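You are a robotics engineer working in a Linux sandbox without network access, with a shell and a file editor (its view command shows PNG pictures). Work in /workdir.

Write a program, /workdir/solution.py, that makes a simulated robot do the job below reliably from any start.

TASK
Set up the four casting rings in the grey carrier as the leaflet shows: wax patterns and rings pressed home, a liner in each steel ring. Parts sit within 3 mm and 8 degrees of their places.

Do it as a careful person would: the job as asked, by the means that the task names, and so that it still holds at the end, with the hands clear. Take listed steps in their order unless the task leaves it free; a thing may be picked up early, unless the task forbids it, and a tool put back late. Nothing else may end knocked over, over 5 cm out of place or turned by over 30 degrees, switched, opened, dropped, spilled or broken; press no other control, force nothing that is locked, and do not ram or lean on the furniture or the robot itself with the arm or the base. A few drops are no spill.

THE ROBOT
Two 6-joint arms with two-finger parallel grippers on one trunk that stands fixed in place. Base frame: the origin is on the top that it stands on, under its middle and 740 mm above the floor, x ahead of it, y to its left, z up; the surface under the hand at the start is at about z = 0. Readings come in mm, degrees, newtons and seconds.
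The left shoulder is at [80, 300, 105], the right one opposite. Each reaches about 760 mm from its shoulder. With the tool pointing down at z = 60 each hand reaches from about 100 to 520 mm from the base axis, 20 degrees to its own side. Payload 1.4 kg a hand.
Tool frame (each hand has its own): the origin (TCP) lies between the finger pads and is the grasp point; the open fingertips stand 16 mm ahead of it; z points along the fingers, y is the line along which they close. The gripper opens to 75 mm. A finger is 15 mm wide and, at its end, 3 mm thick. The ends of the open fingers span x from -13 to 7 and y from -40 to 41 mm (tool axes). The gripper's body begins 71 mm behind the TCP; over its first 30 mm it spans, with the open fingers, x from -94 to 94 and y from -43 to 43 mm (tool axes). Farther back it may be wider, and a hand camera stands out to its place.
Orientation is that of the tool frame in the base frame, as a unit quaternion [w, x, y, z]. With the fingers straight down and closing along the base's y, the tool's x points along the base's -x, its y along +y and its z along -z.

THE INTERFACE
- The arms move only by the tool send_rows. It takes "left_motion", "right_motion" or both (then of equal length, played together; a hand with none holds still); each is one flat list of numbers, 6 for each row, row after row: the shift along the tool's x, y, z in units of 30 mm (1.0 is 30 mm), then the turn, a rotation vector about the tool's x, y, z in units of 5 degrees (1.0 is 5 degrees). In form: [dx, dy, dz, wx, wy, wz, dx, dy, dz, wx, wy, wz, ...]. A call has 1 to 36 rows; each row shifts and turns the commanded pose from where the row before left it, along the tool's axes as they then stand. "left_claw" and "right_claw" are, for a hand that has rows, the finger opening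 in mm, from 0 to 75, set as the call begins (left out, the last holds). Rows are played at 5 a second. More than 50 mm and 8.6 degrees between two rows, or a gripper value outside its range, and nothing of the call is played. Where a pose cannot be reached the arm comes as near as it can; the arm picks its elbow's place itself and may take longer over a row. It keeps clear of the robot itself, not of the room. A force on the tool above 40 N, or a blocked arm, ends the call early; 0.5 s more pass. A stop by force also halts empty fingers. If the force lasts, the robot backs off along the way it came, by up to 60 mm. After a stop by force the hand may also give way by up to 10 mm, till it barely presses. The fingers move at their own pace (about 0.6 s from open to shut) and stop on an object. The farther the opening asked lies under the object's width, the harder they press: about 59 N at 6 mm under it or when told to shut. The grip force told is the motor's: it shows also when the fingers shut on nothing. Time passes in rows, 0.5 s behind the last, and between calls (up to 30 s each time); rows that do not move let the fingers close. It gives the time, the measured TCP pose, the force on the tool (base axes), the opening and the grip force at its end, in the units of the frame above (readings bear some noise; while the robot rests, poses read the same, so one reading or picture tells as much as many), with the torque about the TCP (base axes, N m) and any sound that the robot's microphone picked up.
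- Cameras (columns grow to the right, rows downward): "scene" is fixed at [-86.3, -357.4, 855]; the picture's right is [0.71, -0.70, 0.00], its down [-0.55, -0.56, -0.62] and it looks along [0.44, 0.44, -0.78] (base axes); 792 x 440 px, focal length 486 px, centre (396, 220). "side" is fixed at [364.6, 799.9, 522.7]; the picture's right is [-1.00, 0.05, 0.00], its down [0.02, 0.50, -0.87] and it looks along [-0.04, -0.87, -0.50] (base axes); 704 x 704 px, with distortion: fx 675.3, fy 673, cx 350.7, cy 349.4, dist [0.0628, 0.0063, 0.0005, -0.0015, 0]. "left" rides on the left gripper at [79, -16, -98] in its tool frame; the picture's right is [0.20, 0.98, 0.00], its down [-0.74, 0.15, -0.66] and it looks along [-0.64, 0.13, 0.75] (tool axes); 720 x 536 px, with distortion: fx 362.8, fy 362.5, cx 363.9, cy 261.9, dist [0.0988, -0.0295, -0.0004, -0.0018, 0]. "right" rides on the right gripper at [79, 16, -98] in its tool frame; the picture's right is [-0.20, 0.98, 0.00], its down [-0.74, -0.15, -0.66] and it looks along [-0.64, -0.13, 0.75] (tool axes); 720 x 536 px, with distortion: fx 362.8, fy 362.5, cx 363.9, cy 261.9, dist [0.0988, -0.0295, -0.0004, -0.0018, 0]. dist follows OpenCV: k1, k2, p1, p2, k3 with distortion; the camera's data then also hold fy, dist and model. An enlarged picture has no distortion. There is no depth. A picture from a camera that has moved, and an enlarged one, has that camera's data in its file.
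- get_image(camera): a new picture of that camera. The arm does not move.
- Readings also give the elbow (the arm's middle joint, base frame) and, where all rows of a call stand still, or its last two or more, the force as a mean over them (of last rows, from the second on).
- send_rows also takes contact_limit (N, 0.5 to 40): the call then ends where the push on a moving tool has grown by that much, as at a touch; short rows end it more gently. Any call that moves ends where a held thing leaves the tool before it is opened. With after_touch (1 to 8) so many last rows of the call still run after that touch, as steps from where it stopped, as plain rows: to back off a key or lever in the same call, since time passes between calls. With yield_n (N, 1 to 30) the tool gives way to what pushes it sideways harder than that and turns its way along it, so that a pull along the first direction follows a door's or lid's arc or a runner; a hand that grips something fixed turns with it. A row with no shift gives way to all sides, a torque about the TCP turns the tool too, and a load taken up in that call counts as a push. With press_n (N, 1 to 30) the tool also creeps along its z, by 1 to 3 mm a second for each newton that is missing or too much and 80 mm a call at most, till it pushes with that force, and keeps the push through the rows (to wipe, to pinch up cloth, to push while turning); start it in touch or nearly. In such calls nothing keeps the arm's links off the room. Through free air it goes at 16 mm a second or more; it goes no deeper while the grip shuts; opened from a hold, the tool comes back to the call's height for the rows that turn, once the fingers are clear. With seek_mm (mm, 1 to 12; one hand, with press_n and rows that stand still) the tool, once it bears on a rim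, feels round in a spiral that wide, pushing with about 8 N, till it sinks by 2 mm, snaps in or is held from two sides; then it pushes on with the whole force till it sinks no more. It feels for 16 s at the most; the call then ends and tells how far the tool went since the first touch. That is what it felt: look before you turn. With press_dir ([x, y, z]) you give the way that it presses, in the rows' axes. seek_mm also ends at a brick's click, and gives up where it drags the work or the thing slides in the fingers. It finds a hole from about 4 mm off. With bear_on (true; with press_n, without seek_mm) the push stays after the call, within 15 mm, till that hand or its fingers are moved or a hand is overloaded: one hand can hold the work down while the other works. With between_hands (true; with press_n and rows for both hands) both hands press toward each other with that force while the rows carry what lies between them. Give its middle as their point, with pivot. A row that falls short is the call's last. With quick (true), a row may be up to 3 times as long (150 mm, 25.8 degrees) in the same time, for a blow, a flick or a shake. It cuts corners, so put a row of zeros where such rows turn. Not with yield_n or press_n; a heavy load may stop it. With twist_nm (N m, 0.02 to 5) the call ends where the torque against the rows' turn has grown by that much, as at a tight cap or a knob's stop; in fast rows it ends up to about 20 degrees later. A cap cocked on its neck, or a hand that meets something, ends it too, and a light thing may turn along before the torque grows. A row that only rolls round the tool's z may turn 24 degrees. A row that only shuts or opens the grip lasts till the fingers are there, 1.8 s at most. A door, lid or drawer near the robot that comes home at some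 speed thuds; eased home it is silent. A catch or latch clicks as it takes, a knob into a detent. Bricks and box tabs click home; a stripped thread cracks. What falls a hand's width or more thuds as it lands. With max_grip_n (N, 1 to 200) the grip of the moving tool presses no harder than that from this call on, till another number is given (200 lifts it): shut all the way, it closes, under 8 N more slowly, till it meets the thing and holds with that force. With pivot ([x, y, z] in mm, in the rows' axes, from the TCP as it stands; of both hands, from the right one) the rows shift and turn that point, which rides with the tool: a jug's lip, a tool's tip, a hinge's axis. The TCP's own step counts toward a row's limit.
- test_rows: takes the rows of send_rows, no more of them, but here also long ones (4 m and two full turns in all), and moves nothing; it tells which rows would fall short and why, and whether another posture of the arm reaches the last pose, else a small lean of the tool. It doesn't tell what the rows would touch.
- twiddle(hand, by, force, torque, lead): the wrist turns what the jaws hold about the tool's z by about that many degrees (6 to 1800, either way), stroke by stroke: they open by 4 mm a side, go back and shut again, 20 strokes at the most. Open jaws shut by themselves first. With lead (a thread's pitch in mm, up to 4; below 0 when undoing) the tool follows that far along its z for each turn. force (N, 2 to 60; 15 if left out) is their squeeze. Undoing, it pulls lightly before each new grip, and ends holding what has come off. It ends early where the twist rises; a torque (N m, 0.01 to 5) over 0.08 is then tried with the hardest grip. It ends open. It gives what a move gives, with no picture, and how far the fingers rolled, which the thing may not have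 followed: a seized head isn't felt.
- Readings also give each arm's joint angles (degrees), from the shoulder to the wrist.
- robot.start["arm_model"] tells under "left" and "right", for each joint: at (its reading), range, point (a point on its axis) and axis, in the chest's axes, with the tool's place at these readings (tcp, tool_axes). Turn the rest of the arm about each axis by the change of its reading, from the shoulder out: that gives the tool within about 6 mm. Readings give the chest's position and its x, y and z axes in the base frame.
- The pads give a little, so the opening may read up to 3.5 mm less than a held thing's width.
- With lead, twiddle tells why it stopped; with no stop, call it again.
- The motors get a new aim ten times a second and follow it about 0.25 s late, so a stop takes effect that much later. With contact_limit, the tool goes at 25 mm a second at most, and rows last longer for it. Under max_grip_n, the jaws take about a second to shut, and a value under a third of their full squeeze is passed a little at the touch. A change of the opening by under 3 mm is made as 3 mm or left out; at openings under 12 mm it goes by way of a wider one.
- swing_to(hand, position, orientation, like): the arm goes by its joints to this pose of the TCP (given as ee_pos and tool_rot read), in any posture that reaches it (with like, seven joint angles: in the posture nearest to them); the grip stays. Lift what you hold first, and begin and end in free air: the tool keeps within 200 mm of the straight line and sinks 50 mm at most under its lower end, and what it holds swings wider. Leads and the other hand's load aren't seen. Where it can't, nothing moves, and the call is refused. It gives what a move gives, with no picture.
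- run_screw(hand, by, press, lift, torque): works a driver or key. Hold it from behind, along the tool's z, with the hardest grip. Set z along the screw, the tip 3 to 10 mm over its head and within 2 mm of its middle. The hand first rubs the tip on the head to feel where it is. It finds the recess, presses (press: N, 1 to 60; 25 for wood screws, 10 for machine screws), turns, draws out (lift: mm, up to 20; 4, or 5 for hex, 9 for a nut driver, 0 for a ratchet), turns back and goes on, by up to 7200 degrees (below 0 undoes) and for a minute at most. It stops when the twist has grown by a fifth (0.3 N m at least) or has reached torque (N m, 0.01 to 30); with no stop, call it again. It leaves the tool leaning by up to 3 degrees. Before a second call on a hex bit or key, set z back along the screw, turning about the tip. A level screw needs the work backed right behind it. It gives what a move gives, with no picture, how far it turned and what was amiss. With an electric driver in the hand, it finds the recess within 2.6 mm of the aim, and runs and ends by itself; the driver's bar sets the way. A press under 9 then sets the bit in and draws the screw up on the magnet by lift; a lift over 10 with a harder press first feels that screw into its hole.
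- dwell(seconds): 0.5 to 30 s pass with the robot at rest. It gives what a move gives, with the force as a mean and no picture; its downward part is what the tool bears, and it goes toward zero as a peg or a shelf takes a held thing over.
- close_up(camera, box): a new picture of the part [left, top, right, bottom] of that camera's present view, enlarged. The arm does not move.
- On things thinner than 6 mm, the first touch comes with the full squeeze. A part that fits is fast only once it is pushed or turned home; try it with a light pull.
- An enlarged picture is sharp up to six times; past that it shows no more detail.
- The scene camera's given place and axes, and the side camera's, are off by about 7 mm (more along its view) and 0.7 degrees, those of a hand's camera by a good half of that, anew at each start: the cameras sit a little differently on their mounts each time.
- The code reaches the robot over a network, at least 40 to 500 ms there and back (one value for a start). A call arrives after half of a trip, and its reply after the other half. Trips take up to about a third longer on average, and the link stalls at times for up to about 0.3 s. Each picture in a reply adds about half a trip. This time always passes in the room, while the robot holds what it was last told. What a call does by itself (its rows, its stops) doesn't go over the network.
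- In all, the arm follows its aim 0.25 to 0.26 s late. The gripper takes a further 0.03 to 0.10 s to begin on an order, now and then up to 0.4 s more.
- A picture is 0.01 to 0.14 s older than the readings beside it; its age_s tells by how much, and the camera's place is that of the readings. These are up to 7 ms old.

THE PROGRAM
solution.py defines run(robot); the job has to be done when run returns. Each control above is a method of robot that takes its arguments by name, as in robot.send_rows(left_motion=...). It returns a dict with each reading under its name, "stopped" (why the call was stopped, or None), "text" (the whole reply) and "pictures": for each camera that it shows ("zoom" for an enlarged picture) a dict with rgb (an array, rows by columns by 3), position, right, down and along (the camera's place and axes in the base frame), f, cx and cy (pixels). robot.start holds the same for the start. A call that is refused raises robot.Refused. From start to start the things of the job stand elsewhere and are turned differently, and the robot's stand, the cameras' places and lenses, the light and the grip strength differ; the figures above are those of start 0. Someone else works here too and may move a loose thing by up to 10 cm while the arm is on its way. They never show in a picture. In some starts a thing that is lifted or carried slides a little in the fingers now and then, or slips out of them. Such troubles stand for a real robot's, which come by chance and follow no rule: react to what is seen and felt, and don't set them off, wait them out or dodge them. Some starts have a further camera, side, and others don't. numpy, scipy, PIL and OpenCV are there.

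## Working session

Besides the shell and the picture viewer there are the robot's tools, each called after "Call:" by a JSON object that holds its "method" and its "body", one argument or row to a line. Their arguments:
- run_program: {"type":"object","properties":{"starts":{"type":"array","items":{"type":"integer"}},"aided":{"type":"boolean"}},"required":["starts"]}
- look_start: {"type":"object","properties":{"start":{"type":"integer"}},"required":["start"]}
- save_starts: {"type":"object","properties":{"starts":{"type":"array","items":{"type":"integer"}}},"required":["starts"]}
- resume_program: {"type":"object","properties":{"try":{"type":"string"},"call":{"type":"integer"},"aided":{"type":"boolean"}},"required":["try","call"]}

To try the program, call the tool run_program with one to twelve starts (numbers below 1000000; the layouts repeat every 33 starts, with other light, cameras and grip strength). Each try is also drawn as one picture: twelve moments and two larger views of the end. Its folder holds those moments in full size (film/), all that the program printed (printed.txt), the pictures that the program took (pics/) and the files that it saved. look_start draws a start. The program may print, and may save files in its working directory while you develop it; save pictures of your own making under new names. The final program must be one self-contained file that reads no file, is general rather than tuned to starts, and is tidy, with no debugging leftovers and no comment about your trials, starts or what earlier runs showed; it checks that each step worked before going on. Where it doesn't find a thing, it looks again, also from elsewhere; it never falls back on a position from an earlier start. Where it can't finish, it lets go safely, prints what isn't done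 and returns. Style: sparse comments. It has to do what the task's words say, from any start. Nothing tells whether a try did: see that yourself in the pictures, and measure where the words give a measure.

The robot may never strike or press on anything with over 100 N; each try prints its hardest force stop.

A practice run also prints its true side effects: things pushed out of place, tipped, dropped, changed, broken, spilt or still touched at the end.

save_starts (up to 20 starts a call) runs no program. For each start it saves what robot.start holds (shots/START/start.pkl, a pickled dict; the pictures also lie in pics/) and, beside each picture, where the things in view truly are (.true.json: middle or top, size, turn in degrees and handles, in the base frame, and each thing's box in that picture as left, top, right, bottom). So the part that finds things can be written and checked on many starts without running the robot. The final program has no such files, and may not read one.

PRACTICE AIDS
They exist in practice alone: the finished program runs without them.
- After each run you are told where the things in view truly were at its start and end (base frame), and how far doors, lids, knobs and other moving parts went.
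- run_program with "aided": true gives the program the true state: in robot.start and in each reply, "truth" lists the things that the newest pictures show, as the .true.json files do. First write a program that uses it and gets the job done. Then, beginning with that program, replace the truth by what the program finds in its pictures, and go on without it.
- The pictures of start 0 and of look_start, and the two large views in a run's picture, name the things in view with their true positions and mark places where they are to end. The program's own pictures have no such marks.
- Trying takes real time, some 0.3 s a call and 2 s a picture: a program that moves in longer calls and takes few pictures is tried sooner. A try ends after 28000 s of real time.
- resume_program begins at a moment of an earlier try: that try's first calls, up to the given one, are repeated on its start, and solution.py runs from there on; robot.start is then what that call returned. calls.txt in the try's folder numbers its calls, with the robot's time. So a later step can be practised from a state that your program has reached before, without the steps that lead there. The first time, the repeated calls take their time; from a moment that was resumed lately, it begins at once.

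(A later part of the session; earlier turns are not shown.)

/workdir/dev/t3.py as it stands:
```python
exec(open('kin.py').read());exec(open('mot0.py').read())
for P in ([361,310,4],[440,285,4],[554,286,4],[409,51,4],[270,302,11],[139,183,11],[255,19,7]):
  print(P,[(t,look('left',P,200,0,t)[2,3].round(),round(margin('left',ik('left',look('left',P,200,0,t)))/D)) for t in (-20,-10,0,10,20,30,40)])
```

```bash
cd /workdir; cat src/e_world.py; cat src/x_dev.py
```

```text
# ---------------------------------------------------------------- the room and the ways through it

MAST = np.array([(0, 0, 15, 58)] + [(-.28 * z, 0, z, 42) for z in range(60, 700, 35)], float)
ARM_FOOT = np.array([(60, 300, z, 52) for z in (20, 65)], float)
TIPS = 24


class World:
    def __init__(self, robot):
        self.robot = robot
        self.arms = [Arm(robot, name) for name in ('left', 'right')]
        self.arms[1].partner, self.arms[0].partner = self.arms
        self.parts, self.leaflets, self.clutter, self.carrier = parts_list(), [], None, None
        self.views, self.in_doubt = [], False

    def loose(self, ignore=()):
        """The parts whose place is known and that no hand holds."""
        return [p for p in self.parts if p.pose is not None and p not in ignore and all(p is not a.held for a in self.arms)]

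    def robot_balls(self, arm):
        """All of the robot that does not belong to this arm's moving links."""
        other = arm.partner
        return np.vstack([MAST, ARM_FOOT, ARM_FOOT * [1, -1, 1, 1], other.balls(other.q, other.width, load=False)])

    def look(self, arm, point=None, half=None):
        other = arm.partner
        fingers = place_balls(other.tool, finger_balls(FINGER_FILLING, other.width))
        return View(arm, np.vstack([self.robot_balls(arm), fingers, arm.balls(arm.q, arm.width)[-14:]]), point, half)

    def apart(self, balls, arm, q):
        """The distance between balls and an arm at given joint angles."""
        theirs = arm.balls(q, arm.width)
        mine, theirs = (b[..., np.r_[0:52:5, 52:b.shape[-2]], :] for b in (balls, theirs))
        return (length(mine[..., None, :3] - theirs[:, :3]) - mine[..., None, 3] - theirs[:, 3]).min((-1, -2))

    def room(self, arm, q, width, ignore=(), load=True, alone=False):
        """The least distance between an arm and everything else. Fingertips may touch the table and the carrier."""
        balls = arm.balls(q, width, load)
        p, r = balls[..., :3], balls[..., 3]
        x, y, z = np.moveaxis(p, -1, 0)
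        if self.clutter is None:
            gap = np.minimum.reduce([(455 + .5 * z - x) * .89, z - np.clip(60 - .5 * (y + 100), 60, 100), 720 - abs(y)])
        else:
            gap = np.minimum(z, self.carrier.distance(p)) + 4 + 16 * (np.arange(z.shape[-1]) < TIPS)
            for thing in [self.clutter] + self.leaflets + self.loose(ignore):
                gap = np.minimum(gap, thing.distance(p))
        gap, other = np.minimum((gap - r)[..., :-3].min(-1), arm.body_gap(q, balls) / 2), arm.partner
        return gap if alone else np.minimum(gap, self.apart(balls, other, other.q) - 15 - arm.shyness)

    def margins(self, arm, q, width):
        """The room, and the height over anything that may have been put on the table unseen."""
        balls = arm.balls(q, width)[..., :-5, :]
        return np.stack([self.room(arm, q, width), (balls[..., 2] - balls[..., 3]).min(-1) - 32], -1)

    def route(self, arm, goal, width):
        """Joint waypoints to a goal, with margins that may shrink only near either end."""
        start = arm.q
        ends = np.array([start, goal])
        levers = np.array([500, 500, 400, 280, 220, 150.])
        at_ends = self.margins(arm, ends, width)

        def passable(a, b):
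            q = np.linspace(a, b, int(length((b - a) * levers) / 25) + 3)
            away = length((q[:, None] - ends) * levers)[..., None]
            return (self.margins(arm, q, width) > np.minimum(18, (at_ends - 2 + .1 * away).min(1))).all()

        if passable(start, goal):
            return [goal]
        trees = [[start]], [[goal]]
        for k in range(400):
            t = (k % 2, rng.uniform())[k > 11]
            T = arm.tool_at(start + t * (goal - start))
            q = arm.joints_for(shift(z=rng.uniform(20, 100)) @ T) if k < 12 else \
                start + t * (goal - start) + rng.normal([0, -8, -12, 0, 0, 0], 6 + k / 20) * DEG * [1, 1, 1, 1.5, 1.5, 2]
            q = np.clip(q, arm.low + 3 * DEG, arm.high - 3 * DEG)
            if np.isnan(q).any() or self.margins(arm, q, width).min() < (18, 10)[k % 3 == 2]:
                continue
            found = []
            for tree in trees:
                near = sorted(tree, key=lambda path: length((path[-1] - q) * levers))[:2]
                path = next((path for path in [tree[0]] + near if passable(path[-1], q)), None)
                if path:
                    tree.append(path + [q])
                    found.append(path)
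            if len(found) == 2:
                return found[0][1:] + [q] + found[1][::-1]
        raise Setback('no free way')

    def travel(self, arm, goal, width=None):
        if np.isnan(goal).any():
            raise Setback('out of reach')
        arm.follow(self.route(arm, goal, arm.width if width is None else max(width, arm.width)), width=width, hold=2)

    def park(self, arm):
        goal = np.array([55 * arm.side, -25, 5, -12, 0, 0]) * DEG
        if abs(arm.q - goal).max() > 4 * DEG:
            self.travel(arm, goal)

    def sees(self, arm, q, points, width=0.):
        """Which points the camera would see from these joint angles."""
        camera = arm.tool_at(q) @ arm.lens_pose()
        p = apply(inv(camera), points)
        inside = (abs(p[:, 0]) < .85 * p[:, 2]) & (p[:, 1] > -.62 * p[:, 2]) & (p[:, 1] < .25 * p[:, 2])
        own = arm.balls(q, width)
        balls = np.vstack([np.delete(own, np.s_[69:76], 0), self.robot_balls(arm)])
        inside[inside] = ~blocked(camera[:3, 3], points[inside], balls + [0, 0, 0, 2])
        return inside, camera[:3, 3]

    def survey_poses(self, arm, count):
        """Joint angles from which the camera covers this arm's half of the table."""
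        points = grid(np.arange(0, 601, 30), np.arange(-90, 750 if arm.side > 0 else 420, 30) * arm.side, [10.])
        q = rng.uniform([-100, -60, -50, -50, -40, -112], [100, 50, 45, -5, 40, 112], (2500, 6)) * DEG
        T = arm.tool_at(q)
        q = q[(T[:, 2, 3] > 110) & (T[:, 2, 3] < 300) & ((T @ arm.mount)[:, 2, 2] < -.45)]
        q = q[self.room(arm, q, 0) > 30]
        worth = []
        for pose in q:
            seen, eye = self.sees(arm, pose, points)
            reach = length(points - eye)
            worth.append(seen * np.clip((520 - reach) / 150, 0, 1) * np.clip((eye[2] / reach - .5) / .2, 0, 1))
        worth, wanted, chosen = np.array(worth), np.ones(len(points)), []
        for _ in range(count):
            best = (worth @ wanted).argmax()
            wanted *= 1 - .65 * worth[best]
            worth[abs(q - q[best]).max(-1) < 15 * DEG] = 0
            chosen.append(q[best])
        return chosen

    def tour(self, arm, poses):
        """Takes a whole picture at each of the poses."""
        poses, views = list(poses), []
        while poses:
            q = poses.pop(int(length((np.array(poses) - arm.q) * [2, 1, 1, 1, 1, 1]).argmin()))
            try:
                self.travel(arm, q, 0)
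                views.append(self.look(arm))
            except Setback:
                continue
        self.views += views
        return views

    def survey(self):
        self.views = []
        for arm in self.arms:
            self.tour(arm, self.survey_poses(arm, 10 if arm.side > 0 else 7))
            self.park(arm)

    def target_poses(self, arm, point, count, taken):
        """Joint angles that differ as much as may be and all see a point."""
        corners, q = point + grid([-60, 0, 60], [-60, 0, 60], [0]), np.zeros((0, 6))
        for far in (300, 300, 400, 520, 700):
            more = look_poses(arm, point, (.65 * far, far), 4000)
            more = more[arm.tool_at(more)[:, 2, 3] < 280][:500]
            q = np.vstack([q] + [pose for pose in more[self.room(arm, more, 0) > 28]
                                 for seen, eye in [self.sees(arm, pose, corners)]
                                 if seen.all() and eye[2] > .3 * length(eye - point)])
            if len(q) > 4 * count:
                break
        chosen = []
        for _ in range(min(count, len(q))):
            others = np.array(taken + chosen or [arm.q])
            chosen.append(q[length((q[:, None] - others) * [2, 1.5, 1.5, 1, 1, .6]).min(-1).argmax()])
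        return chosen

    def balance(self):
        """Takes each camera's colour cast from the table, and where it sees its own fingertips."""
        points = grid(np.arange(120, 430, 10), np.arange(-280, 300, 10), [0.])
        for arm in self.arms:
            views = [view for view in self.views if view.arm is arm]
            if views:
                samples = [view.sample(view.chroma(), view.project(points))[view.shows(points)] for view in views]
                arm.cast = (np.median(np.vstack(samples), 0) - TABLE_CHROMA).astype(np.float32)
                arm.fingertip = find_fingertip(views)
        for view in self.views:
            view.cache = {}

    def sight_carrier(self, views):
        return [(view, inv(view.pose) @ T) for view in views for T in [find_discs(view)] if T is not None]

    def get_bearings(self):
        """Looks over the whole table and calibrates both arms on the carrier. Gives the carrier's pose."""
        for arm in self.arms:
            arm.swing(np.r_[arm.q[0], 0, 0, -20 * DEG, 0, arm.q[5]])
        for arm in self.arms:
            self.park(arm)
        for _ in range(3):
            self.survey()
            self.balance()
            sightings = self.sight_carrier(self.views)
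            if not sightings:
                continue
            carrier, misses = calibrate(self.arms, sightings)
            for arm in self.arms:
                taken = []
                for count in (3, 8, 4, 4):
                    if sum(view.arm is arm for view, _ in sightings) < 11 or len(taken) < 8:
                        poses = self.target_poses(arm, carrier[:3, 3], count, taken)
                        sightings += self.sight_carrier(self.tour(arm, poses))
                        carrier, misses = calibrate(self.arms, sightings)
                        taken += poses
                self.park(arm)
            if len(misses) > 9 and np.percentile(misses, 80) < 5:
                for view in self.views:
                    view.update()
                return carrier
        raise Setback('the carrier was not found')

    def map_table(self):
        self.carrier = Carrier(self.get_bearings())
        self.leaflets, self.clutter = find_leaflets(self.views), Clutter(self.views)
        self.find(self.parts, self.views)
        self.clutter.explain([self.carrier] + self.leaflets + self.loose())

    def remap(self):
        """Looks over the table again, for the carrier and for the parts that are not where they were."""
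        for arm in self.arms:
            self.park(arm)
        self.survey()
        self.move_carrier(max((self.fit_carrier(pose) for pose in (self.carrier.pose, track_carrier(self.views, self.carrier.pose))),
                              key=lambda pair: pair[1])[0])
        lost = [part for part in self.parts if not part.placed and (part.pose is None or part.is_gone(self.views))]
        self.clutter = Clutter(self.views)
        self.find(lost, self.views)
        note('found', [(p.name, None if p.pose is None else p.centre) for p in lost])
        self.clutter.explain([self.carrier] + self.leaflets + self.loose())

    def fit_carrier(self, pose):
        self.move_carrier(pose)
        near = sorted(self.views, key=lambda view: length(view.eye - pose[:3, 3]) + 1e3 * ~view.shows(pose[:3, 3]))[:5]
        pose, _ = search(near, self.carrier.shape, pose, pose, [4, 4, .01, 1e-4, 1e-4, .02], self.loose(), 3.)
        note('carrier', pose[:2, 3], support(near, self.carrier.shape, pose, 1.5, self.loose()))
        return pose, support(near, self.carrier.shape, pose, 1.5, self.loose())

    def move_carrier(self, pose):
        for part in self.parts:
            if part.placed:
                part.pose = pose @ inv(self.carrier.pose) @ part.pose
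        self.carrier.pose = pose

    def find(self, parts, views):
        """Searches pictures for parts, wherever nothing else is known to be."""
        for part in parts:
            part.pose = None
        places = grid(np.arange(-30, 660, 3.), np.arange(-400, 800, 3.), [0.])
        places = places[self.clutter.on_table(places)]
        for patterns in (False, True):
            for thing in [self.carrier] + self.leaflets + self.loose():
                places = places[thing.distance(places + 10 * UP) > 3]
            found = [(score, part, T) for part in parts if (part.kind == 'pattern') == patterns
                     for score, T in candidates(views, part, places, 3)]
            for score, part, T in sorted(found, key=lambda entry: -entry[0]):
                free = all(other.distance(apply(T, part.middle) * [1, 1, .5]) > 3 for other in self.loose())
                if part.pose is None and score > .25 and free:
                    part.pose = T

    def viewpoints(self, arm, point, size, subject):
        """Joint angles from which the camera sees around a point, the rays to the camera, and how good each view is."""
        q, eyes, around = [], [], point + grid([-size, 0, size], [-size, 0, size], [0])
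        for near, far in ((150, 250), (220, 340), (320, 520)):
            more = look_poses(arm, point, (near, far), 5000, (-60, 35))[:700]
            for pose in more[self.margins(arm, more, 0).min(-1) > 14][:250]:
                seen, eye = self.sees(arm, pose, around)
                if seen.sum() > 7:
                    q, eyes = q + [pose], eyes + [eye]
            if len(q) > 25:
                break
        if not q:
            raise Setback('it cannot be seen')
        eyes = np.array(eyes)
        rays = around + unit(eyes[:, None] - around) * np.arange(20, 260, 9.)[:, None, None, None]
        hidden = np.any([thing.distance(rays) < 2 for thing in self.leaflets + self.loose(subject) + [self.clutter]], (0, 1))
        return np.array(q), eyes, -length(eyes - point) / 600 - 1.5 * hidden.mean(-1)

    def two_sides(self, point, size, subject):
        """Brings a camera to two places from which it sees a point well, and yields its arm at each."""
        arm = min(self.arms, key=lambda arm: length(arm.shoulder[:3, 3] - point))
        self.park(arm.partner)
        q, eyes, worth = self.viewpoints(arm, point, size, subject)
        rays = unit(eyes - point)
        first = (worth + rays[:, 2] - length(q - arm.q) / 15).argmax()
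        second = (worth + length(np.cross(rays, rays[first])) + .6 * rays[:, 2] - length(q - q[first]) / 12).argmax()
        for k in (first, second):
            self.travel(arm, q[k], 0)
            yield arm


import os, pickle, time
np.set_printoptions(precision=1, suppress=True, linewidth=170)
SAVE = True
LOG = dict(n=0, file=None, robot=None, part='')


def note(*a):
    with open('log.txt', 'a') as f:
        print('[%d]' % LOG['robot'].calls, *[round(float(x), 2) if isinstance(x, (float, np.floating)) else x for x in a], file=f)


def show(tag, views, part, pose, share, *extra, screens=()):
    LOG['n'] += 1
    ims = []
    for v in views:
        im = (255 * (v.rgb / 255.) ** .7).astype(np.uint8).copy()
        T = pose @ getattr(part, 'squash', np.eye(4))
        pts, _ = visible_outline(v, part.shape, T, 2., screens)
        for p in v.project(apply(T, pts)):
            cv2.circle(im, (int(round(p[0])), int(round(p[1]))), 1, (255, 0, 255), -1)
        cv2.putText(im, '%d %s %.2f' % (LOG['n'], tag, share), (8, 28), 0, .9, (255, 255, 255), 2)
        ims.append(cv2.resize(im, (720, 540)))
    cv2.imwrite('v%03d.jpg' % LOG['n'], np.hstack(ims)[..., ::-1])
    if SAVE:
        pickle.dump(dict(views=[{k: (v.name if k == 'arm' else v) for k, v in v.__dict__.items() if k != 'cache'} for v in views], pose=pose, name=getattr(part, 'name', 'carrier'),
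                     screens=[(p.name, p.pose) for p in screens], extra=extra, squash=getattr(part, 'squash', None)), open('v%03d.pkl' % LOG['n'], 'wb'))
    note('#%d' % LOG['n'], tag, 'share %.2f' % share, *extra)


class Proxy:
    def __init__(self, robot, calls=0):
        self.r, self.calls, self.start, self.Refused = robot, calls, robot.start, robot.Refused

    def __getattr__(self, name):
        if name.startswith('__') or name == 'r':
        def call(**k):
            self.calls += 1
            reply = getattr(self.r, name)(**k)
            if name != 'close_up':
                text = reply['text']
                odd = [l for l in text.split('\n') if any(w in l for w in ('sound', 'click', 'thud', 'crack', 'hear'))]
                if reply['stopped'] or odd:
                    note('!!', name, reply['stopped'], odd)
                self.last = reply
            return reply
        return call


def freeze(o):
    if isinstance(o, (Part, Carrier, Leaflet, Clutter, Arm)):
        return {k: v for k, v in o.__dict__.items() if k in ('pose', 'placed', 'snapped', 'done', 'doubted', 'fingertip', 'errors', 'cast', 'lag_precision', 'lag_evidence', 'aim', 'q', 'width', 'lens', 'in_hand', 'height', 'ground', 'table', 'bare')}


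def checkpoint(w, part=None):
    if part is not None:
        note('=====', part.name, 't=%.0f' % (time.time() - LOG['t0']))
    d = dict(parts=[freeze(p) for p in w.parts], carrier=freeze(w.carrier), leaflets=[freeze(l) for l in w.leaflets],
             clutter=freeze(w.clutter), arms=[freeze(a) for a in w.arms], held=[(a.held and a.held.name, a.taken_at, a.held and a.held.squash) for a in w.arms], calls=w.robot.calls, start={k: v for k, v in w.robot.start.items() if k != 'pictures'})
    pickle.dump(d, open('ck%d.pkl' % w.robot.calls, 'wb'))
    if part is not None and w.robot.calls > 2000:
        raise RuntimeError('too many calls')


def restore(path, robot):
    d = pickle.load(open(path, 'rb'))
    robot.start = dict(d['start'], pictures={n: a['lens'] for n, a in zip(('left', 'right'), d['arms'])})
    robot.calls = d['calls']
    w = Job(robot)
    for o, s in zip(w.parts + w.arms, d['parts'] + d['arms']):
        o.__dict__.update(s)
    for a, (name, taken, squash) in zip(w.arms, d.get('held', [])):
        if name:
            a.held, a.taken_at = next(p for p in w.parts if p.name == name), taken
            a.held.squash = squash
    w.carrier, w.leaflets = Carrier(d['carrier']['pose']), [Leaflet(l['pose']) for l in d['leaflets']]
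    w.clutter = Clutter.__new__(Clutter)
    w.clutter.__dict__.update(d['clutter'])
    w.clutter.explain([])
    return w


def run(robot):
    import traceback
    robot = LOG['robot'] = Proxy(robot)
    LOG['t0'] = time.time()
    w = restore(RESUME, robot) if RESUME else Job(robot)
    try:
        if not RESUME:
            w.map_table()
            note('map', w.carrier.pose[:2, 3], [(p.name, None if p.pose is None else p.centre) for p in w.parts])
        experiment(w) if 'experiment' in globals() else w.work()
    except Exception:
        note(traceback.format_exc())
        print(traceback.format_exc()[-200:])
        if w.clutter is not None:
            checkpoint(w)
        return
    w.free_hands()
    checkpoint(w)
    note('END t=%.0f' % (time.time() - LOG['t0']))
    for part in w.parts:
        if not part.done:
            print(f'Not done: the {part.name} ({part.trouble}).')
```

```bash
cd /workdir; head -c 29000 src/f_job.py
```

```text
# ---------------------------------------------------------------- planning

PAD = np.array([0., 0., 9.])
SPINS = np.arange(0, 360, 10) * DEG
# The height in a part's own frame at which it is gripped.
GRIP = {'base': 15.5, 'pattern': 32, 'ring': 36, 'liner': 42}
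# Heights over the table: a part's foot once home, the mouth that it enters, its foot on arrival and when let go.
SEAT = {'base': 8.4, 'pattern': 20.1, 'ring': 13.9, 'liner': 13.9}
MOUTH = {'base': 14, 'pattern': 30.4, 'ring': 25.4, 'liner': 67.9}
ARRIVAL = {'base': 40, 'pattern': 56, 'ring': 72, 'liner': 88}
RELEASE = {'base': 8.4, 'pattern': 23.6, 'ring': 17, 'liner': 67.9}
# How far over its seat a part's foot may stand for a push from above to take it home.
PROUD = {'base': 4, 'pattern': 7.5, 'ring': 7, 'liner': 42}


def grasps(part, pose):
    """Tool poses that take a part, the part's pose in the tool for each, and how much each is disliked."""
    pad = np.array([-3., 0, 12]) if part.kind == 'pattern' else PAD
    if lean(pose) < 40 * DEG:
        tilts = {'base': (0, 15, 30), 'pattern': (0, 20, 40), 'ring': (0, 15, 30, 45), 'liner': (0, 15, 30)}[part.kind]
        yaws, tilts = grid(SPINS, np.unique(np.outer([-1, 1], tilts))).T
        tools = pose @ tool_pose(GRIP[part.kind] * UP, yaws, tilts * DEG) @ shift(*-pad)
        return tools, inv(tools) @ pose, abs(tilts) / 5 + 25 * abs(tools[:, 2, 1])
    if part.kind == 'pattern':
        ends, tilts = pose[None], (-45, -30, -15, 0, 15, 30, 34, 38, 42, 46)
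    else:
        ends, tilts = np.array([pose, pose @ shift(z=part.shape.height) @ turn(X, np.pi)]), (0, 15, 30, 34, 38, 42, 46)
    end, way, tilt, roll = grid(range(len(ends)), (1, -1), tilts, (0, -15, 15)).T
    ends, points = ends[end], apply(ends[end], GRIP[part.kind] * UP)
    yaws = np.arctan2(way * ends[:, 1, 2], way * ends[:, 0, 2])
    tools = tool_pose(points, yaws, way * tilt * DEG, roll * DEG) @ shift(*-pad)
    if part.kind == 'pattern':
        tips = place_balls(tools, finger_balls(FINGER, part.opening - 8))
        tools[:, 2, 3] += np.maximum(points[:, 2] - 14, 0) + .7 - (tips[..., 2] - tips[..., 3]).min(-1)
    stem_hidden = (part.kind == 'pattern') * np.maximum(tilt + 87 - lean(pose) / DEG - 36, 0)
    return tools, inv(tools) @ ends, 9 * (roll != 0) + stem_hidden / 3


def pressing_width(part):
    """The opening at which the fingertips bear on a part's crowns or on either side of its rim."""
    if part.kind == 'pattern':
        return max(0, 2 * part.shape.crowns[0, 0] - 3)
    inner, outer = part.shape.solids[0, :2]
    return inner + outer - (5 if part.kind == 'liner' else 3)


class Planner(World):
    def holder(self, part):
        """The thing that a part goes into."""
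        kind = 'ring' if part.kind == 'liner' else 'base'
        return self.carrier if part.kind == 'base' else next(p for p in self.parts if (p.kind, p.pocket) == (kind, part.pocket))

    def seat(self, part):
        return shift(*apply(self.carrier.pose, (*POCKETS[part.pocket], 0))[:2], SEAT[part.kind])

    def ease(self, arm, tools, width, ignore, rises=(0, 25, 55), leeway=0):
        """The room that an arm has while it comes down to each tool pose; below zero where it can't."""
        q = np.array([arm.joints_for(shift(z=rise) @ tools) for rise in rises])
        ease = np.minimum((arm.slack(q).min(0) / DEG - 3) * 2, 15)
        for poses in q:
            if (ease > 0).any():
                room = self.room(arm, poses[ease > 0], width, ignore, False, True)
                ease[ease > 0] = np.minimum(ease[ease > 0], room + leeway)
        return np.where(ease > 0, ease, -99)

    def fitting(self, arm, part, in_hand):
        """The best tool pose for setting a held part into its seat, and the room there."""
        tools = shift(*self.seat(part)[:2, 3], RELEASE[part.kind]) @ turn(Z, SPINS) @ inv(in_hand)
        ease = self.ease(arm, tools, 2 * part.shape.radius + 10, [part, self.holder(part)], (0, 30, 65))
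        k = (ease - 2 * abs(np.nan_to_num(arm.joints_for(tools)[:, 4]))).argmax()
        return tools[k], ease[k]

    def pressing(self, part):
        """The arm, the tool pose and the point of the tool for pressing on a part in its seat."""
        yaws, tilts = grid(SPINS, [0, -12, 12, -25, 25]).T
        tips = np.c_[1 - 4.5 * np.sign(tilts), 0 * tilts, 16 + 0 * tilts]
        tools = tool_pose(apply(self.seat(part), part.shape.height * UP), yaws, tilts * DEG) @ shift(*-tips.T)
        inside = [p for p in self.parts if p.pocket == part.pocket]
        worth = np.array([self.ease(arm, tools, pressing_width(part), inside, (-5, 30)) - abs(tilts) / 3
                          - length(np.nan_to_num(arm.joints_for(tools)) * [1, 0, 0, 0, 0, 2]) for arm in self.arms])
        if worth.max() < -50:
            raise Setback('no room to press on it')
        if part.kind == 'pattern':
            crowns = part.shape.crowns @ part.pose[:3, :3].T
            for side in (-1, 1):
                fingertips = side * part.shape.crowns[0, 0] * tools[:, None, :2, 1]
                worth -= 2 * length(fingertips - (crowns - crowns.mean(0))[:, :2]).min(-1)
        side, k = np.unravel_index(worth.argmax(), worth.shape)
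        return self.arms[side], tools[k], tips[k]

    def plan(self, part, aside, clearance, leeway=0):
        """The arm and the grasp for a part, and a move on the table that must come first, if any. None if there is no way."""
        known, part.clearance = {}, clearance

        def fitting_ease(arm, in_hand):
            key = arm.name, *np.round(in_hand[:3, 2] * 20), *np.round(inv(in_hand)[2, 3:])
            if key not in known:
                known[key] = self.fitting(arm, part, in_hand)[1] if in_hand[2, 2] < -.45 else -99
            return known[key]

        def direct(pose, most=np.inf):
            tools, holds, costs = grasps(part, pose)
            options = []
            for arm in self.arms:
                ease = np.array([fitting_ease(arm, hold) if cost < most else -99 for hold, cost in zip(holds, costs)], float)
                ease[ease > 0] = np.minimum(ease[ease > 0], self.ease(arm, tools[ease > 0], part.opening, [part]))
                worth = np.where(ease > 2.5, ease - costs, -99)
                options.append((worth.max(), arm, tools[worth.argmax()], holds[worth.argmax()]))
            return max(options, key=lambda option: option[0])

        worth, *choice = (-99,) if aside else direct(part.pose)
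        best = (worth + 5, *choice, None)
        if best[0] < 14:
            tools, holds, costs = grasps(part, part.pose)
            takes = [(arm, self.ease(arm, tools, part.opening, [part], leeway=leeway)) for arm in self.arms]
            most = max((ease - costs).max() for _, ease in takes)
            for move in self.free_moves(part):
                if best[0] > most - 1:
                    break
                worth = max(direct(move @ part.pose, 8)[0], -12)
                for arm, ease in takes:
                    k = np.flatnonzero((ease > 1) & (ease - costs + worth - 15 > best[0]))
                    both = np.minimum(ease[k], self.ease(arm, move @ tools[k], part.opening, [part])) - costs[k]
                    if len(k) and both.max() + worth - 15 > best[0]:
                        best = (both.max() + worth - 15, arm, tools[k[both.argmax()]], holds[k[both.argmax()]], move)
        if best[0] < -50:
            return None
        note('plan', part.name, 'worth %.1f' % best[0], best[1].name, 'tilt %.0f' % (lean(best[2] @ DOWN) / DEG), 'roll %.0f' % (np.arcsin(best[2][2, 1]) / DEG), best[4] is not None, clearance, leeway)
        return best[1:]

    def free_moves(self, part):
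        """Moves in the table's plane that bring a part to a free place."""
        places = np.c_[rng.uniform([170, -200], [440, 330], (3000, 2)), np.zeros(3000)]
        places[:, 1] += max(0, self.carrier.pose[1, 3] - 200)
        things = [self.carrier, self.clutter] + self.leaflets + self.loose([part])
        room = np.min([thing.distance(places + z * UP) for thing in things for z in (10, 30)], 0)
        places = places[(room > part.shape.radius + 28) & self.clutter.on_table(places)][:240]
        moves = shift(*places.T) @ turn(Z, rng.uniform(0, 2 * np.pi, len(places))) @ shift(*-part.centre[:2])
        return moves @ shift(z=-max(0, part.underside - 2))


# ---------------------------------------------------------------- the job

class Job(Planner):
    def inspect(self, part):
        """Measures a part on the table from two sides."""
        views = []
        for arm in self.two_sides(part.centre, 22, [part]):
            views.append(self.look(arm, part.centre, part.frame))
            if self.clutter.distance(part.centre[None])[0] < 70:
                self.clutter.carve([self.look(arm, part.centre, 130)])
        tilt = .25 if part.kind == 'pattern' else .02
        for doubt in (1, 3):
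            pose, score = measure(views, part, np.array([4, 4, 2, tilt, tilt, .2]) * doubt, self.loose([part]))
            show('inspect', views, part, pose, score, apply(pose, part.middle), lean(pose) / DEG)
            if score > .43:
                part.pose = pose
                return
        part.pose = None
        raise Setback('it is not where it was')

    def pick(self, arm, part, tool):
        self.park(arm.partner)
        self.travel(arm, arm.joints_for(shift(z=55) @ tool), part.opening)
        view = self.look(arm, part.centre, part.frame)
        pose, score = search([view], part.shape, part.pose, shift(*part.centre), [2, 2, .7, .01, .01, .03],
                             self.loose([part]), 2.)
        show('pregrasp', [view], part, pose, score)
        if score < .36:
            raise Setback('it has moved')
        tool = shift(*(apply(pose, part.middle) - part.centre) * [1, 1, part.kind != 'pattern']) @ tool
        part.pose = pose
        ok = arm.line_up(tool, PAD, 7, 1.)
        rest = arm.lower(PAD, apply(tool, PAD)[2])
        note('grasp miss', ok, untwist(inv(tool) @ arm.tool) * [1, 1, 1, 57, 57, 57], rest)
        if rest > 5:
            raise Setback('the fingers met something')
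        arm.grip(0, 2 if part.soft else 14 if part.kind == 'pattern' else 30)
        arm.play([arm.aim], hold=2)
        note('width', arm.width, 2 * part.shape.radius)
        if not .7 * part.shape.radius < arm.width < 2 * part.shape.radius + 6:
            raise Setback('the grip missed it')
        arm.held, arm.in_hand, arm.taken_at = part, inv(arm.tool) @ part.pose, arm.tool
        arm.in_hand[1, 3] -= apply(arm.in_hand, GRIP[part.kind] * UP)[1]
        arm.rise(55)
        if part.kind != 'pattern':
            view = self.look(arm, apply(arm.tool @ arm.in_hand, part.middle), 45)
            self.in_fingers(arm, [view], arm.tool, np.array([2, 1, 2, .03, .06, .03]))

    def in_fingers(self, arm, views, tool, spread):
        """Measures the held part, which may have slid in the fingers."""
        part = arm.held
        if part.soft:
            across = np.r_[arm.in_hand[1, :2], 0, 0]
            part.squash = np.eye(4) - np.outer(across, across) * max(0, 1 - (arm.width + 1.3) / 2 / part.shape.radius)
        start, pivot = tool @ arm.in_hand @ part.squash, tool @ shift(*apply(arm.in_hand, GRIP[part.kind] * UP))
        pose, score = search(views, part.shape, start, pivot, spread, self.loose(), 1.3)
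        if score < .68:
            slid = search(views, part.shape, start, pivot, np.maximum(spread, [4, 1, 4, .04, .14, .04]), self.loose(), 2.5)
            pose, score = slid if slid[1] > score + .05 else (pose, score)
        if score < .4:
            swung = hunt(views, part.shape, start, pivot, [6, 2, 6, .08, .3, .08], self.loose())
            pose, score = swung if swung[1] > score + .1 else (pose, score)
        pose = pose @ inv(part.squash)
        show('held', views, part, pose, score, untwist(inv(pivot) @ pose @ inv(arm.in_hand) @ inv(tool) @ pivot) * [1, 1, 1, 57, 57, 57], screens=self.loose())
        if score < .3:
            raise Setback('it cannot be made out in the fingers')
        arm.in_hand, part.pose = inv(tool) @ pose, pose

    def anchored(self, arm, part, height):
        """A picture of a part's place, its camera set right by the thing that the part goes into; None if that is not seen."""
        holder, mouth = self.holder(part), np.r_[self.seat(part)[:2, 3], MOUTH[part.kind]]
        view = self.look(arm, mouth + height * UP, 62 if part.kind == 'base' else 48)
        screens, tilt = self.loose([holder]) + [self.carrier] * (part.kind != 'base'), .003 if part.kind == 'base' else .015
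        if arm.held or arm.partner.held:
            screens.append(part)
        near = arm.anchor is not None and length(arm.anchor.eye - view.eye) < 50
        before, found = shift(*arm.anchor.offset) if near else np.eye(4), []
        for doubt in (.4, 1, 3)[not near:]:
            spread = np.array([2, 2, 2, tilt, tilt, .005]) * doubt
            pose, score = search([view], holder.shape, before @ holder.pose, before @ shift(*mouth), spread, screens, 1 + .5 * doubt)
            found.append((score - .04 * doubt, score, pose))
            if score > .65:
                break
        _, score, pose = max(found, key=lambda entry: entry[0])
        view.offset = apply(pose @ inv(holder.pose), mouth) - mouth
        show('anchor', [view], holder, pose, score, view.offset, screens=screens)
        view.pose = shift(*-view.offset) @ view.pose
        arm.anchor = view if score > .38 else None
        return arm.anchor

    def call_witness(self, arm, part, tool):
        """Brings the other hand's camera to where it sees from the side how a part is set in. Gives its arm, or None."""
        other, mouth = arm.partner, np.r_[self.seat(part)[:2, 3], MOUTH[part.kind]]
        hover = shift(z=mouth[2] - RELEASE[part.kind] + 5) @ tool
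        try:
            q, eyes, worth = self.viewpoints(other, mouth, 14, [p for p in self.parts if p.pocket == part.pocket])
            rays = unit(mouth - eyes)
            worth += length(np.cross(rays, unit(mouth - (hover @ arm.mount)[:3, 3]))) - 1.5 * abs(rays[:, 2] + .55)
            hand = np.vstack([place_balls(hover, finger_balls(FINGER_FILLING, arm.width)),
                              arm.balls(arm.joints_for(hover), arm.width, load=False)]) + [0, 0, 0, 2]
            foot = mouth + grid([-.8, 0, .8], [-.8, 0, .8], [0, 1]) * [part.shape.radius, part.shape.radius, 22]
            worth -= [2 * blocked(eye, foot, hand).mean() for eye in eyes]
            for rise in (0, 35, 65):
                worth[~(self.apart(other.balls(q, 0), arm, arm.joints_for(shift(z=rise) @ tool)) > 35)] = -9
            if worth.max() > -8:
                self.travel(other, q[worth.argmax()], 0)
                note('witness', eyes[worth.argmax()] - mouth, worth.max())
                return other
        except Setback:
            pass
        return None

    def sight(self, arm, witness, height=5, spread=(1.2, 1, 1.2, .02, .03, .02)):
        """Measures the held part against its place. Gives the shift from the pictures to the arm's reckoning."""
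        part = arm.held
        part.pose = arm.tool @ arm.in_hand
        views = [self.anchored(each, part, height) for each in (arm, witness) if each]
        if not views[0]:
            self.in_doubt = True
            raise Setback('its place is not where it was')
        self.in_fingers(arm, [view for view in views if view], shift(*-views[0].offset) @ arm.tool, spread)
        return views[0].offset

    def upright(self, arm, place):
        """The tool pose nearest to the present one that holds the part upright at a place."""
        axis = (arm.tool @ arm.in_hand)[:3, 2]
        tool = twist(np.r_[0, 0, 0, unit(np.cross(axis, UP)) * np.arccos(min(axis[2], 1))]) @ arm.tool
        return shift(*place - (tool @ arm.in_hand)[:3, 3]) @ tool

    def enter(self, arm, witness, attempt):
        """Lines the held part up and lowers it in, a liner only to the mouth. Tells whether it may be let go."""
        part = arm.held
        mouth = np.r_[self.seat(part)[:2, 3], MOUTH[part.kind]]
        tolerance = .45 if part.kind in ('base', 'liner') else .7
        # The foot comes down along an arc, which crosses the axis at the first of these depths and ends at the second.
        crossing, depth = {'pattern': (2.5, mouth[2] - RELEASE['pattern']), 'liner': (0, 0)}.get(part.kind, (0, 5))
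        height = crossing + (3 if part.kind == 'liner' else 4.5)
        for _ in range(5):
            offset = self.sight(arm, witness)
            foot, goal = arm.in_hand[:3, 3], self.upright(arm, mouth + offset - crossing * UP)
            note('off hover', untwist(inv(arm.hover(goal, foot, height) @ arm.in_hand) @ arm.tool @ arm.in_hand) * [1, 1, 1, 57, 57, 57])
            if arm.line_up(goal, foot, height, tolerance + .15, tries=0) and lean(part.pose) < 3 * DEG:
                break
            arm.line_up(goal, foot, height, tolerance)
        rest = arm.lower(foot, mouth[2] + offset[2] - depth)
        note('lowered', rest, apply(arm.tool, foot) - offset - mouth)
        offset = self.sight(arm, witness)
        miss = part.pose[:3, 3] - mouth
        note('seen at', miss, lean(part.pose) / DEG)
        inside = miss[2] < 2.5 - depth and length(miss[:2]) < (.7 + .08 * attempt if part.kind == 'liner' else 3.5)
        if inside and part.kind == 'ring':
            arm.glide(self.upright(arm, offset + [*mouth[:2], RELEASE['ring']]), step=6)
            part.pose = shift(*-offset) @ arm.tool @ arm.in_hand
        if not inside:
            arm.rise(max(mouth[2] + 5 - part.pose[2, 3], 4))
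        return inside

    def insert(self, arm):
        part = arm.held
        tool, ease = self.fitting(arm, part, arm.in_hand)
        note('fitting', ease, 'tilt %.0f' % (lean(tool @ DOWN) / DEG))
        if ease < 1:
            raise Setback('no room for the hand')
        x, y = self.seat(part)[:2, 3]
        self.travel(arm, arm.joints_for(shift(z=ARRIVAL[part.kind] - RELEASE[part.kind]) @ tool))
        witness = self.call_witness(arm, part, tool) if part.kind != 'base' else None
        offset = self.sight(arm, witness, 22, (2, 1, 2, .06, .06, .06))
        if part.kind == 'ring':
            arm.glide(self.upright(arm, offset + [x, y, ARRIVAL['ring'] - 8]))
        arm.glide(arm.hover(self.upright(arm, offset + [x, y, MOUTH[part.kind]]), arm.in_hand[:3, 3], 6))
        if not any(self.enter(arm, witness, attempt) for attempt in range(6)):
            raise Setback('it does not go in')
        part.placed, part.doubted = True, False
        self.let_go(arm)

    def let_go(self, arm):
        width = arm.width
        if arm.held:
            width = 2 * arm.held.shape.radius if arm.held.soft else width
            arm.held.squash, arm.held = np.eye(4), None
        arm.grip(min(75, width + 13), 200)
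        arm.rise(60)

    def set_down(self, arm, tool):
        """Lays the held part on the table."""
        part = arm.held
        self.travel(arm, arm.joints_for(shift(z=55) @ tool))
        arm.glide(shift(z=5) @ tool)
        note('set down', arm.lower(PAD, apply(tool, PAD)[2]))
        part.pose = shift(z=tool[2, 3] - arm.tool[2, 3]) @ arm.tool @ arm.in_hand
        self.let_go(arm)

    def is_lined(self, views, liner):
        """Whether a steel ring is dull inside. A bare one mirrors the colour of its base."""
        seat = self.seat(liner)
        wall = apply(seat, ((liner.shape.radius - 1.5) * spokes(24)[0] + np.arange(20, 47, 3)[:, None, None] * UP).reshape(-1, 3))
        samples = []
        for view in views:
            top = wall + (view.eye - wall) * (MOUTH['liner'] - wall[:, 2:]) / (view.eye[2] - wall[:, 2:])
            seen = view.shows(wall) & (length((top - seat[:3, 3])[:, :2]) < liner.shape.radius - 2.5)
            samples += list(view.sample(view.chroma(), view.project(wall[seen])) - view.arm.cast)
        note('lined', len(samples), np.median(samples, 0) if samples else None)
        return len(samples) > 10 and length(np.median(samples, 0)) < .4

    def askew(self, views, part):
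        """The likeliest pose of a part that leans on the rim of what it goes into."""
        heading, tilt, depth = grid(SPINS, np.arange(0, 56, 4) * DEG, np.arange(0, 25, 4)).T
        r = 2 if part.kind == 'pattern' else part.shape.radius
        poses = shift(*self.seat(part)[:2, 3], MOUTH[part.kind]) @ turn(Z, heading) @ shift(r + 1) @ turn(Y, tilt) @ shift(-r, 0, -depth)
        poses = poses[depth * np.cos(tilt) < MOUTH[part.kind] - SEAT[part.kind] + 1]
        return best_spin(views, part, poses[likeness(views, part, poses, 2.5).argmax()])

    def review(self, views, part):
        """Measures a part that was put in its place. Tells whether it stands there."""
        seat, views = self.seat(part), [view for view in views if view]
        if not views:
            return False
        screens, pivot = self.loose([part]) + [self.carrier], shift(*seat[:2, 3], MOUTH[part.kind] - 4)
        narrow = np.array([.7, .7, 1.5, .09, .09, .15] if part.kind == 'pattern' else [.7, .7, 1.5, .04, .04, .001])
        wide = np.maximum(narrow * 2, [2, 2, 4, .1, .1, 0])
        starts = [best_spin(views, part, seat, screens), shift(z=seat[2, 3] + 1 - part.pose[2, 3]) @ part.pose]
        if part.kind == 'liner':
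            starts = [seat] if self.is_lined(views, part) else []
        found = [search(views, part.shape, start, pivot, narrow, screens, 1.3) for start in starts]
        if part.kind == 'liner' or max(score for _, score in found) < .62:
            pose, score = hunt(views, part.shape, self.askew(views, part), pivot, wide, screens)
            found.append((pose, score - .03))
        pose, score = max(found, key=lambda pair: pair[1])
        miss = pose[:3, 3] - seat[:3, 3]
        show('review', views, part, pose, score, miss, lean(pose) / DEG, np.array([f[1] for f in found]) * 100, screens=screens)
        if score < .4:
            return False
        part.pose, part.seen = pose, True
        return length(miss[:2]) < 3 and miss[2] < PROUD[part.kind] and lean(pose) < (15 if part.kind == 'pattern' else 9) * DEG

    def examine(self, part):
        """Looks at a part's place from two sides. A part that is not in it counts as loose again."""
        mouth = np.r_[self.seat(part)[:2, 3], MOUTH[part.kind]]
        inside = [p for p in self.parts if p.pocket == part.pocket]
        views = [self.anchored(arm, part, 12) for arm in self.two_sides(mouth, 20, inside)]
        if not any(views):
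            self.in_doubt = True
            raise Setback('its place is not where it was')
        part.seen = False
        if not any(self.review(views, part) for _ in range(2)) and not part.snapped:
            part.pose, part.placed = part.pose if part.seen else None, False
            raise Setback('it does not stand in its place')

    def is_home(self, part):
        if part.kind in ('pattern', 'ring'):
            return part.snapped and (part.kind == 'pattern' or lean(part.pose) < 3 * DEG)
        return lean(part.pose) < 2.7 * DEG and part.pose[2, 3] < SEAT[part.kind] + 1.8

    def come_over(self, part):
        """Brings a hand over a part in its place, ready to press on it."""
        arm, tool, tip = self.pressing(part)
        self.park(arm.partner)
        self.travel(arm, arm.joints_for(shift(z=18 + part.pose[2, 3] - SEAT[part.kind]) @ tool), pressing_width(part))
        return arm, tool, tip, self.anchored(arm, part, 12)

    def secure(self, part):
        """Checks a part in its place from above, and presses on it until it is home."""
        seat = self.seat(part)
        for measured in (part.doubted, True):
            part.doubted = True
            if measured:
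                self.examine(part)
            arm, tool, tip, view = self.come_over(part)
            if not measured and self.review([view], part):
                measured = True
                if part.kind == 'pattern' and abs(self.pressing(part)[1][:3, 1] @ tool[:3, 1]) < .97:
                    arm, tool, tip, view = self.come_over(part)
            if view and measured:
                break
        else:
            raise Setback('its place cannot be seen from above')
        if not self.is_home(part):
            top = part.shape.height * UP
            goal, centred = shift(*apply(part.pose, top) + view.offset - apply(seat, top)) @ tool, shift(*view.offset) @ tool
            arm.line_up(goal, tip, 4, .6)
            note('touch', arm.lower(tip, apply(goal, tip)[2] + .5), apply(arm.tool, tip) - apply(goal, tip))
            if part.kind in ('base', 'liner') or part.snapped:
                arm.press(centred, tip, 4 if part.kind == 'liner' else 10)
            else:
                snaps = arm.snaps
                for force in (9, 17, 25, 33):
                    sunk = min(apply(arm.tool, tip)[2] - apply(centred, tip)[2], 1)
                    if sunk < -4 or part.snapped:
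                        break
                    arm.press(shift(z=sunk - 1.5) @ centred, tip, force)
                    part.snapped = arm.snaps > snaps
            arm.glide(shift(z=18) @ goal)
            standing = part.kind == 'pattern' or self.review([self.anchored(arm, part, 12)], part)
            if not (standing and self.is_home(part)):
                raise Setback('it did not go home')
        spin = np.arctan2(part.pose[1, 0], part.pose[0, 0])
        part.pose, part.done, part.doubted = seat @ turn(Z, spin), True, False
        arm.rise(30)

    def carry(self, part, aside=False):
        """Takes a part to its place, or to a free spot from where it can be taken better."""
        self.inspect(part)
        plan = self.plan(part, aside, 9) or self.plan(part, aside, 4.5)
        neighbours = [p for p in self.loose([part]) if not p.placed and length(p.centre - part.centre) < 110]
        if not plan and neighbours and not aside and part.cleared < 3:
            part.cleared += 1
            return self.carry(min(neighbours, key=lambda p: length(p.centre - part.centre)), True)
        plan = plan or self.plan(part, aside, 4.5, 4)
        if not plan:
            raise Setback('no way to take it')
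        arm, tool, hold, move = plan
        part.pose = tool @ hold
        self.pick(arm, part, tool)
        if move is None:
            self.insert(arm)
        else:
            self.set_down(arm, move @ arm.taken_at)

    def install(self, part):
        if part.pose is None or self.in_doubt:
            self.in_doubt = False
            self.remap()
        if part.pose is None:
            part.pose, part.placed = self.seat(part), True
            self.examine(part)
        for _ in range(3):
            if not part.placed:
                self.carry(part)
        if not part.placed:
            raise Setback('it cannot be taken the right way')
        self.secure(part)

    def free_hands(self):
        """Puts back what a hand holds and lifts the hands clear."""
        for arm in sorted(self.arms * 3, key=lambda arm: not arm.held):
            try:
                if arm.held and arm.width < 3:
                    arm.held.pose, arm.held.squash, arm.held = None, np.eye(4), None
                if arm.held:
                    arm.rise(np.clip(80 - (arm.tool @ arm.in_hand)[2, 3], 5, 70))
                    self.set_down(arm, arm.taken_at)
                elif arm.tool[2, 3] < 75:
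                    self.let_go(arm)
                self.park(arm)
            except (Setback, self.robot.Refused) as reason:
                note('free hands', arm.name, reason)

    def attempt(self, step, part):
        try:
            step(part)
        except (Setback, self.robot.Refused) as reason:
            note('SETBACK', part.name, reason)
            part.trouble = str(reason)
            self.free_hands()

    def work(self):
        for _, group in itertools.groupby(self.parts, lambda part: part.kind):
            group = list(group)
            for _ in range(7):
                for part in group:
                    before = self.parts[:self.parts.index(part)]
                    if not part.done and all(p.done for p in before if p.pocket == part.pocket):
                        checkpoint(self, part)
                        self.attempt(self.install, part)
            for arm in self.arms:
                arm.shyness = 0
        for part in self.parts:
            if part.done and part.kind in ('ring', 'liner'):
                part.done = False
                for _ in range(3):
                    if not part.done:
                        self.attempt(self.install, part)


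def run(robot):
    job = Job(robot)
    try:
        job.map_table()
        job.work()
    except (Setback, robot.Refused) as reason:
        print('Stopped early:', reason)
    job.free_hands()
    for part in job.parts:
        if not part.done:
            print(f'Not done: the {part.name} ({part.trouble}).')
```

```bash
cd /workdir; ls runs | tail -40; df -h . | tail -1; du -sh runs; cat src/ed.py src/fake.py m.py t3.py; nproc; free -m
```

```text
008_start4
009_start3
010_start3
011_start0
011_start4
012_start13
012_start5
013_start5
014_start0
014_start10
014_start25
014_start7
015_start10
015_start25
015_start6
015_start9
016_start0
017_start0
018_start0
019_start0
020_start0
021_start0
022_start0
023_start0
024_start0
025_start0
026_start0
027_start0
027_start1
028_start0
029_start0
030_start0
031_start0
032_start0
033_start34
033_start35
033_start37
033_start40
033_start43
033_start58
/dev/vda        252G   11G   71G  13% /
8.1G	runs
def sub(f,*pairs):
    f='/workdir/src/'+f
    s=open(f).read()
    for a,b in zip(pairs[::2],pairs[1::2]):
        assert s.count(a)==1,(f,a,s.count(a))
        s=s.replace(a,b)
    open(f,'w').write(s)
def cut(f,a,b,new):
    f='/workdir/src/'+f
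    s=open(f).read();i=s.index(a);j=s.index(b,i) if b else len(s)
    open(f,'w').write(s[:i]+new+s[j:])
import pickle,glob,sys
sys.path.insert(0,'/workdir/dev')
from v import mont,gam
for f in sorted(glob.glob('/workdir/src/[a-x]_*.py')): exec(compile(open(f).read(),f,'exec'))
np.set_printoptions(precision=2,suppress=True,linewidth=170)
def note(*a): print(*[round(float(x),2) if isinstance(x,(float,np.floating)) else x for x in a])
class Fake:
    class Refused(Exception):pass
    def __init__(s,start): s.start=start
def load(path,errors=True):
    d=pickle.load(open(path,'rb'));w=Job(Fake(d['start']))
    if errors:
        for a,e in zip(w.arms,d['errors']):a.errors=e
    for v in d['views']:
        o=View.__new__(View);o.__dict__.update(v);o.arm=w.arms[v['hand']=='right'];o.cache={};w.views.append(o)
    w.data=d;w.truth={t['name']:t for t in d['start'].get('truth',[])}
    return w
def rundir(run): return glob.glob('/workdir/runs/%s*'%run)[0]
def world(run,call=None):
    cks=sorted(int(f.split('ck')[-1][:-4]) for f in glob.glob(rundir(run)+'/ck*.pkl'))
    return restore(rundir(run)+'/ck%d.pkl'%(call or cks[0]),Fake(None))
def shot(w,run,n):
    d=pickle.load(open(rundir(run)+'/v%03d.pkl'%n,'rb'));V=[]
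    for v in d['views']:
        o=View.__new__(View);o.__dict__.update(v);o.arm=w.arms[v['arm']=='right'];o.cache={};V.append(o)
    P={p.name:p for p in w.parts};P['carrier']=w.carrier;S=[]
    for name,pose in d['screens']:P[name].pose=pose;S.append(P[name])
    P[d['name']].squash=d.get('squash')
    return V,P[d['name']],d['pose'],S
def draw(v,shape,T,screens=(),g=.6):
    im=gam(v.rgb,g).copy();pts,_=visible_outline(v,shape,T,2.,screens)
    for p in v.project(apply(T,pts)):cv2.circle(im,(int(round(p[0]*8)),int(round(p[1]*8))),10,(255,0,255),-1,cv2.LINE_AA,3)
    return im
import sys,cv2,glob,numpy as np
sys.path.insert(0,'/workdir/dev')
from v import mont
d=glob.glob('/workdir/runs/%s*'%sys.argv[1])[0];ims=[]
sc=float(sys.argv[2])
for n in sys.argv[3:]:
    im=cv2.imread(f'{d}/v{int(n):03d}.jpg')[...,::-1]
    ims+=[im[:,i:i+720] for i in range(0,im.shape[1],720)]
mont(ims,min(len(ims),int(2.05/sc)),scale=sc)
exec(open('/workdir/src/fake.py').read())
import time,re
cv2.setNumThreads(1)
for run in sys.argv[1:]:
  w=world(run)
  for l in open(rundir(run)+'/log.txt'):
    m=re.search(r'#(\d+) inspect share ([\d.]+)',l)
    if not m or float(m[2])<.39: continue
    V,p,T,S=shot(w,run,int(m[1]));c=apply(T,p.middle)
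    t=time.process_time()
    yaw=np.arctan2(T[1,2],T[0,2])
    rest=p.rests[0] if p.kind=='pattern' or lean(T)<.5 else p.rests[1]
    P,sh=measure(V,p,shift(*c[:2]+rng.normal(size=2)*3)@turn(Z,yaw+rng.normal()*.1)@rest,S)
    p.pose=P
    out='%.2f lean %.0f under %.1f d%s %.1fs'%(sh,lean(P)/DEG,p.underside,(apply(P,p.middle)-c).round(1),time.process_time()-t)
    t=time.process_time()
    A=anywhere(V,p,c+rng.normal(size=3)*10);t1=time.process_time()-t
    R=[measure(V,p,a,S) for a in A]
    print(m[1],p.name[:12],m[2],'%.0f'%(lean(T)/DEG),'|',out,'| %.1fs'%t1,*['%.2f@%.0f/%.0f'%(s,length(apply(P,p.middle)-c),lean(P)/DEG) for P,s in R],flush=True)
2
               total        used        free      shared  buff/cache   available
Mem:            3984         339        3224          13         653        3645
Swap:              0           0           0
```

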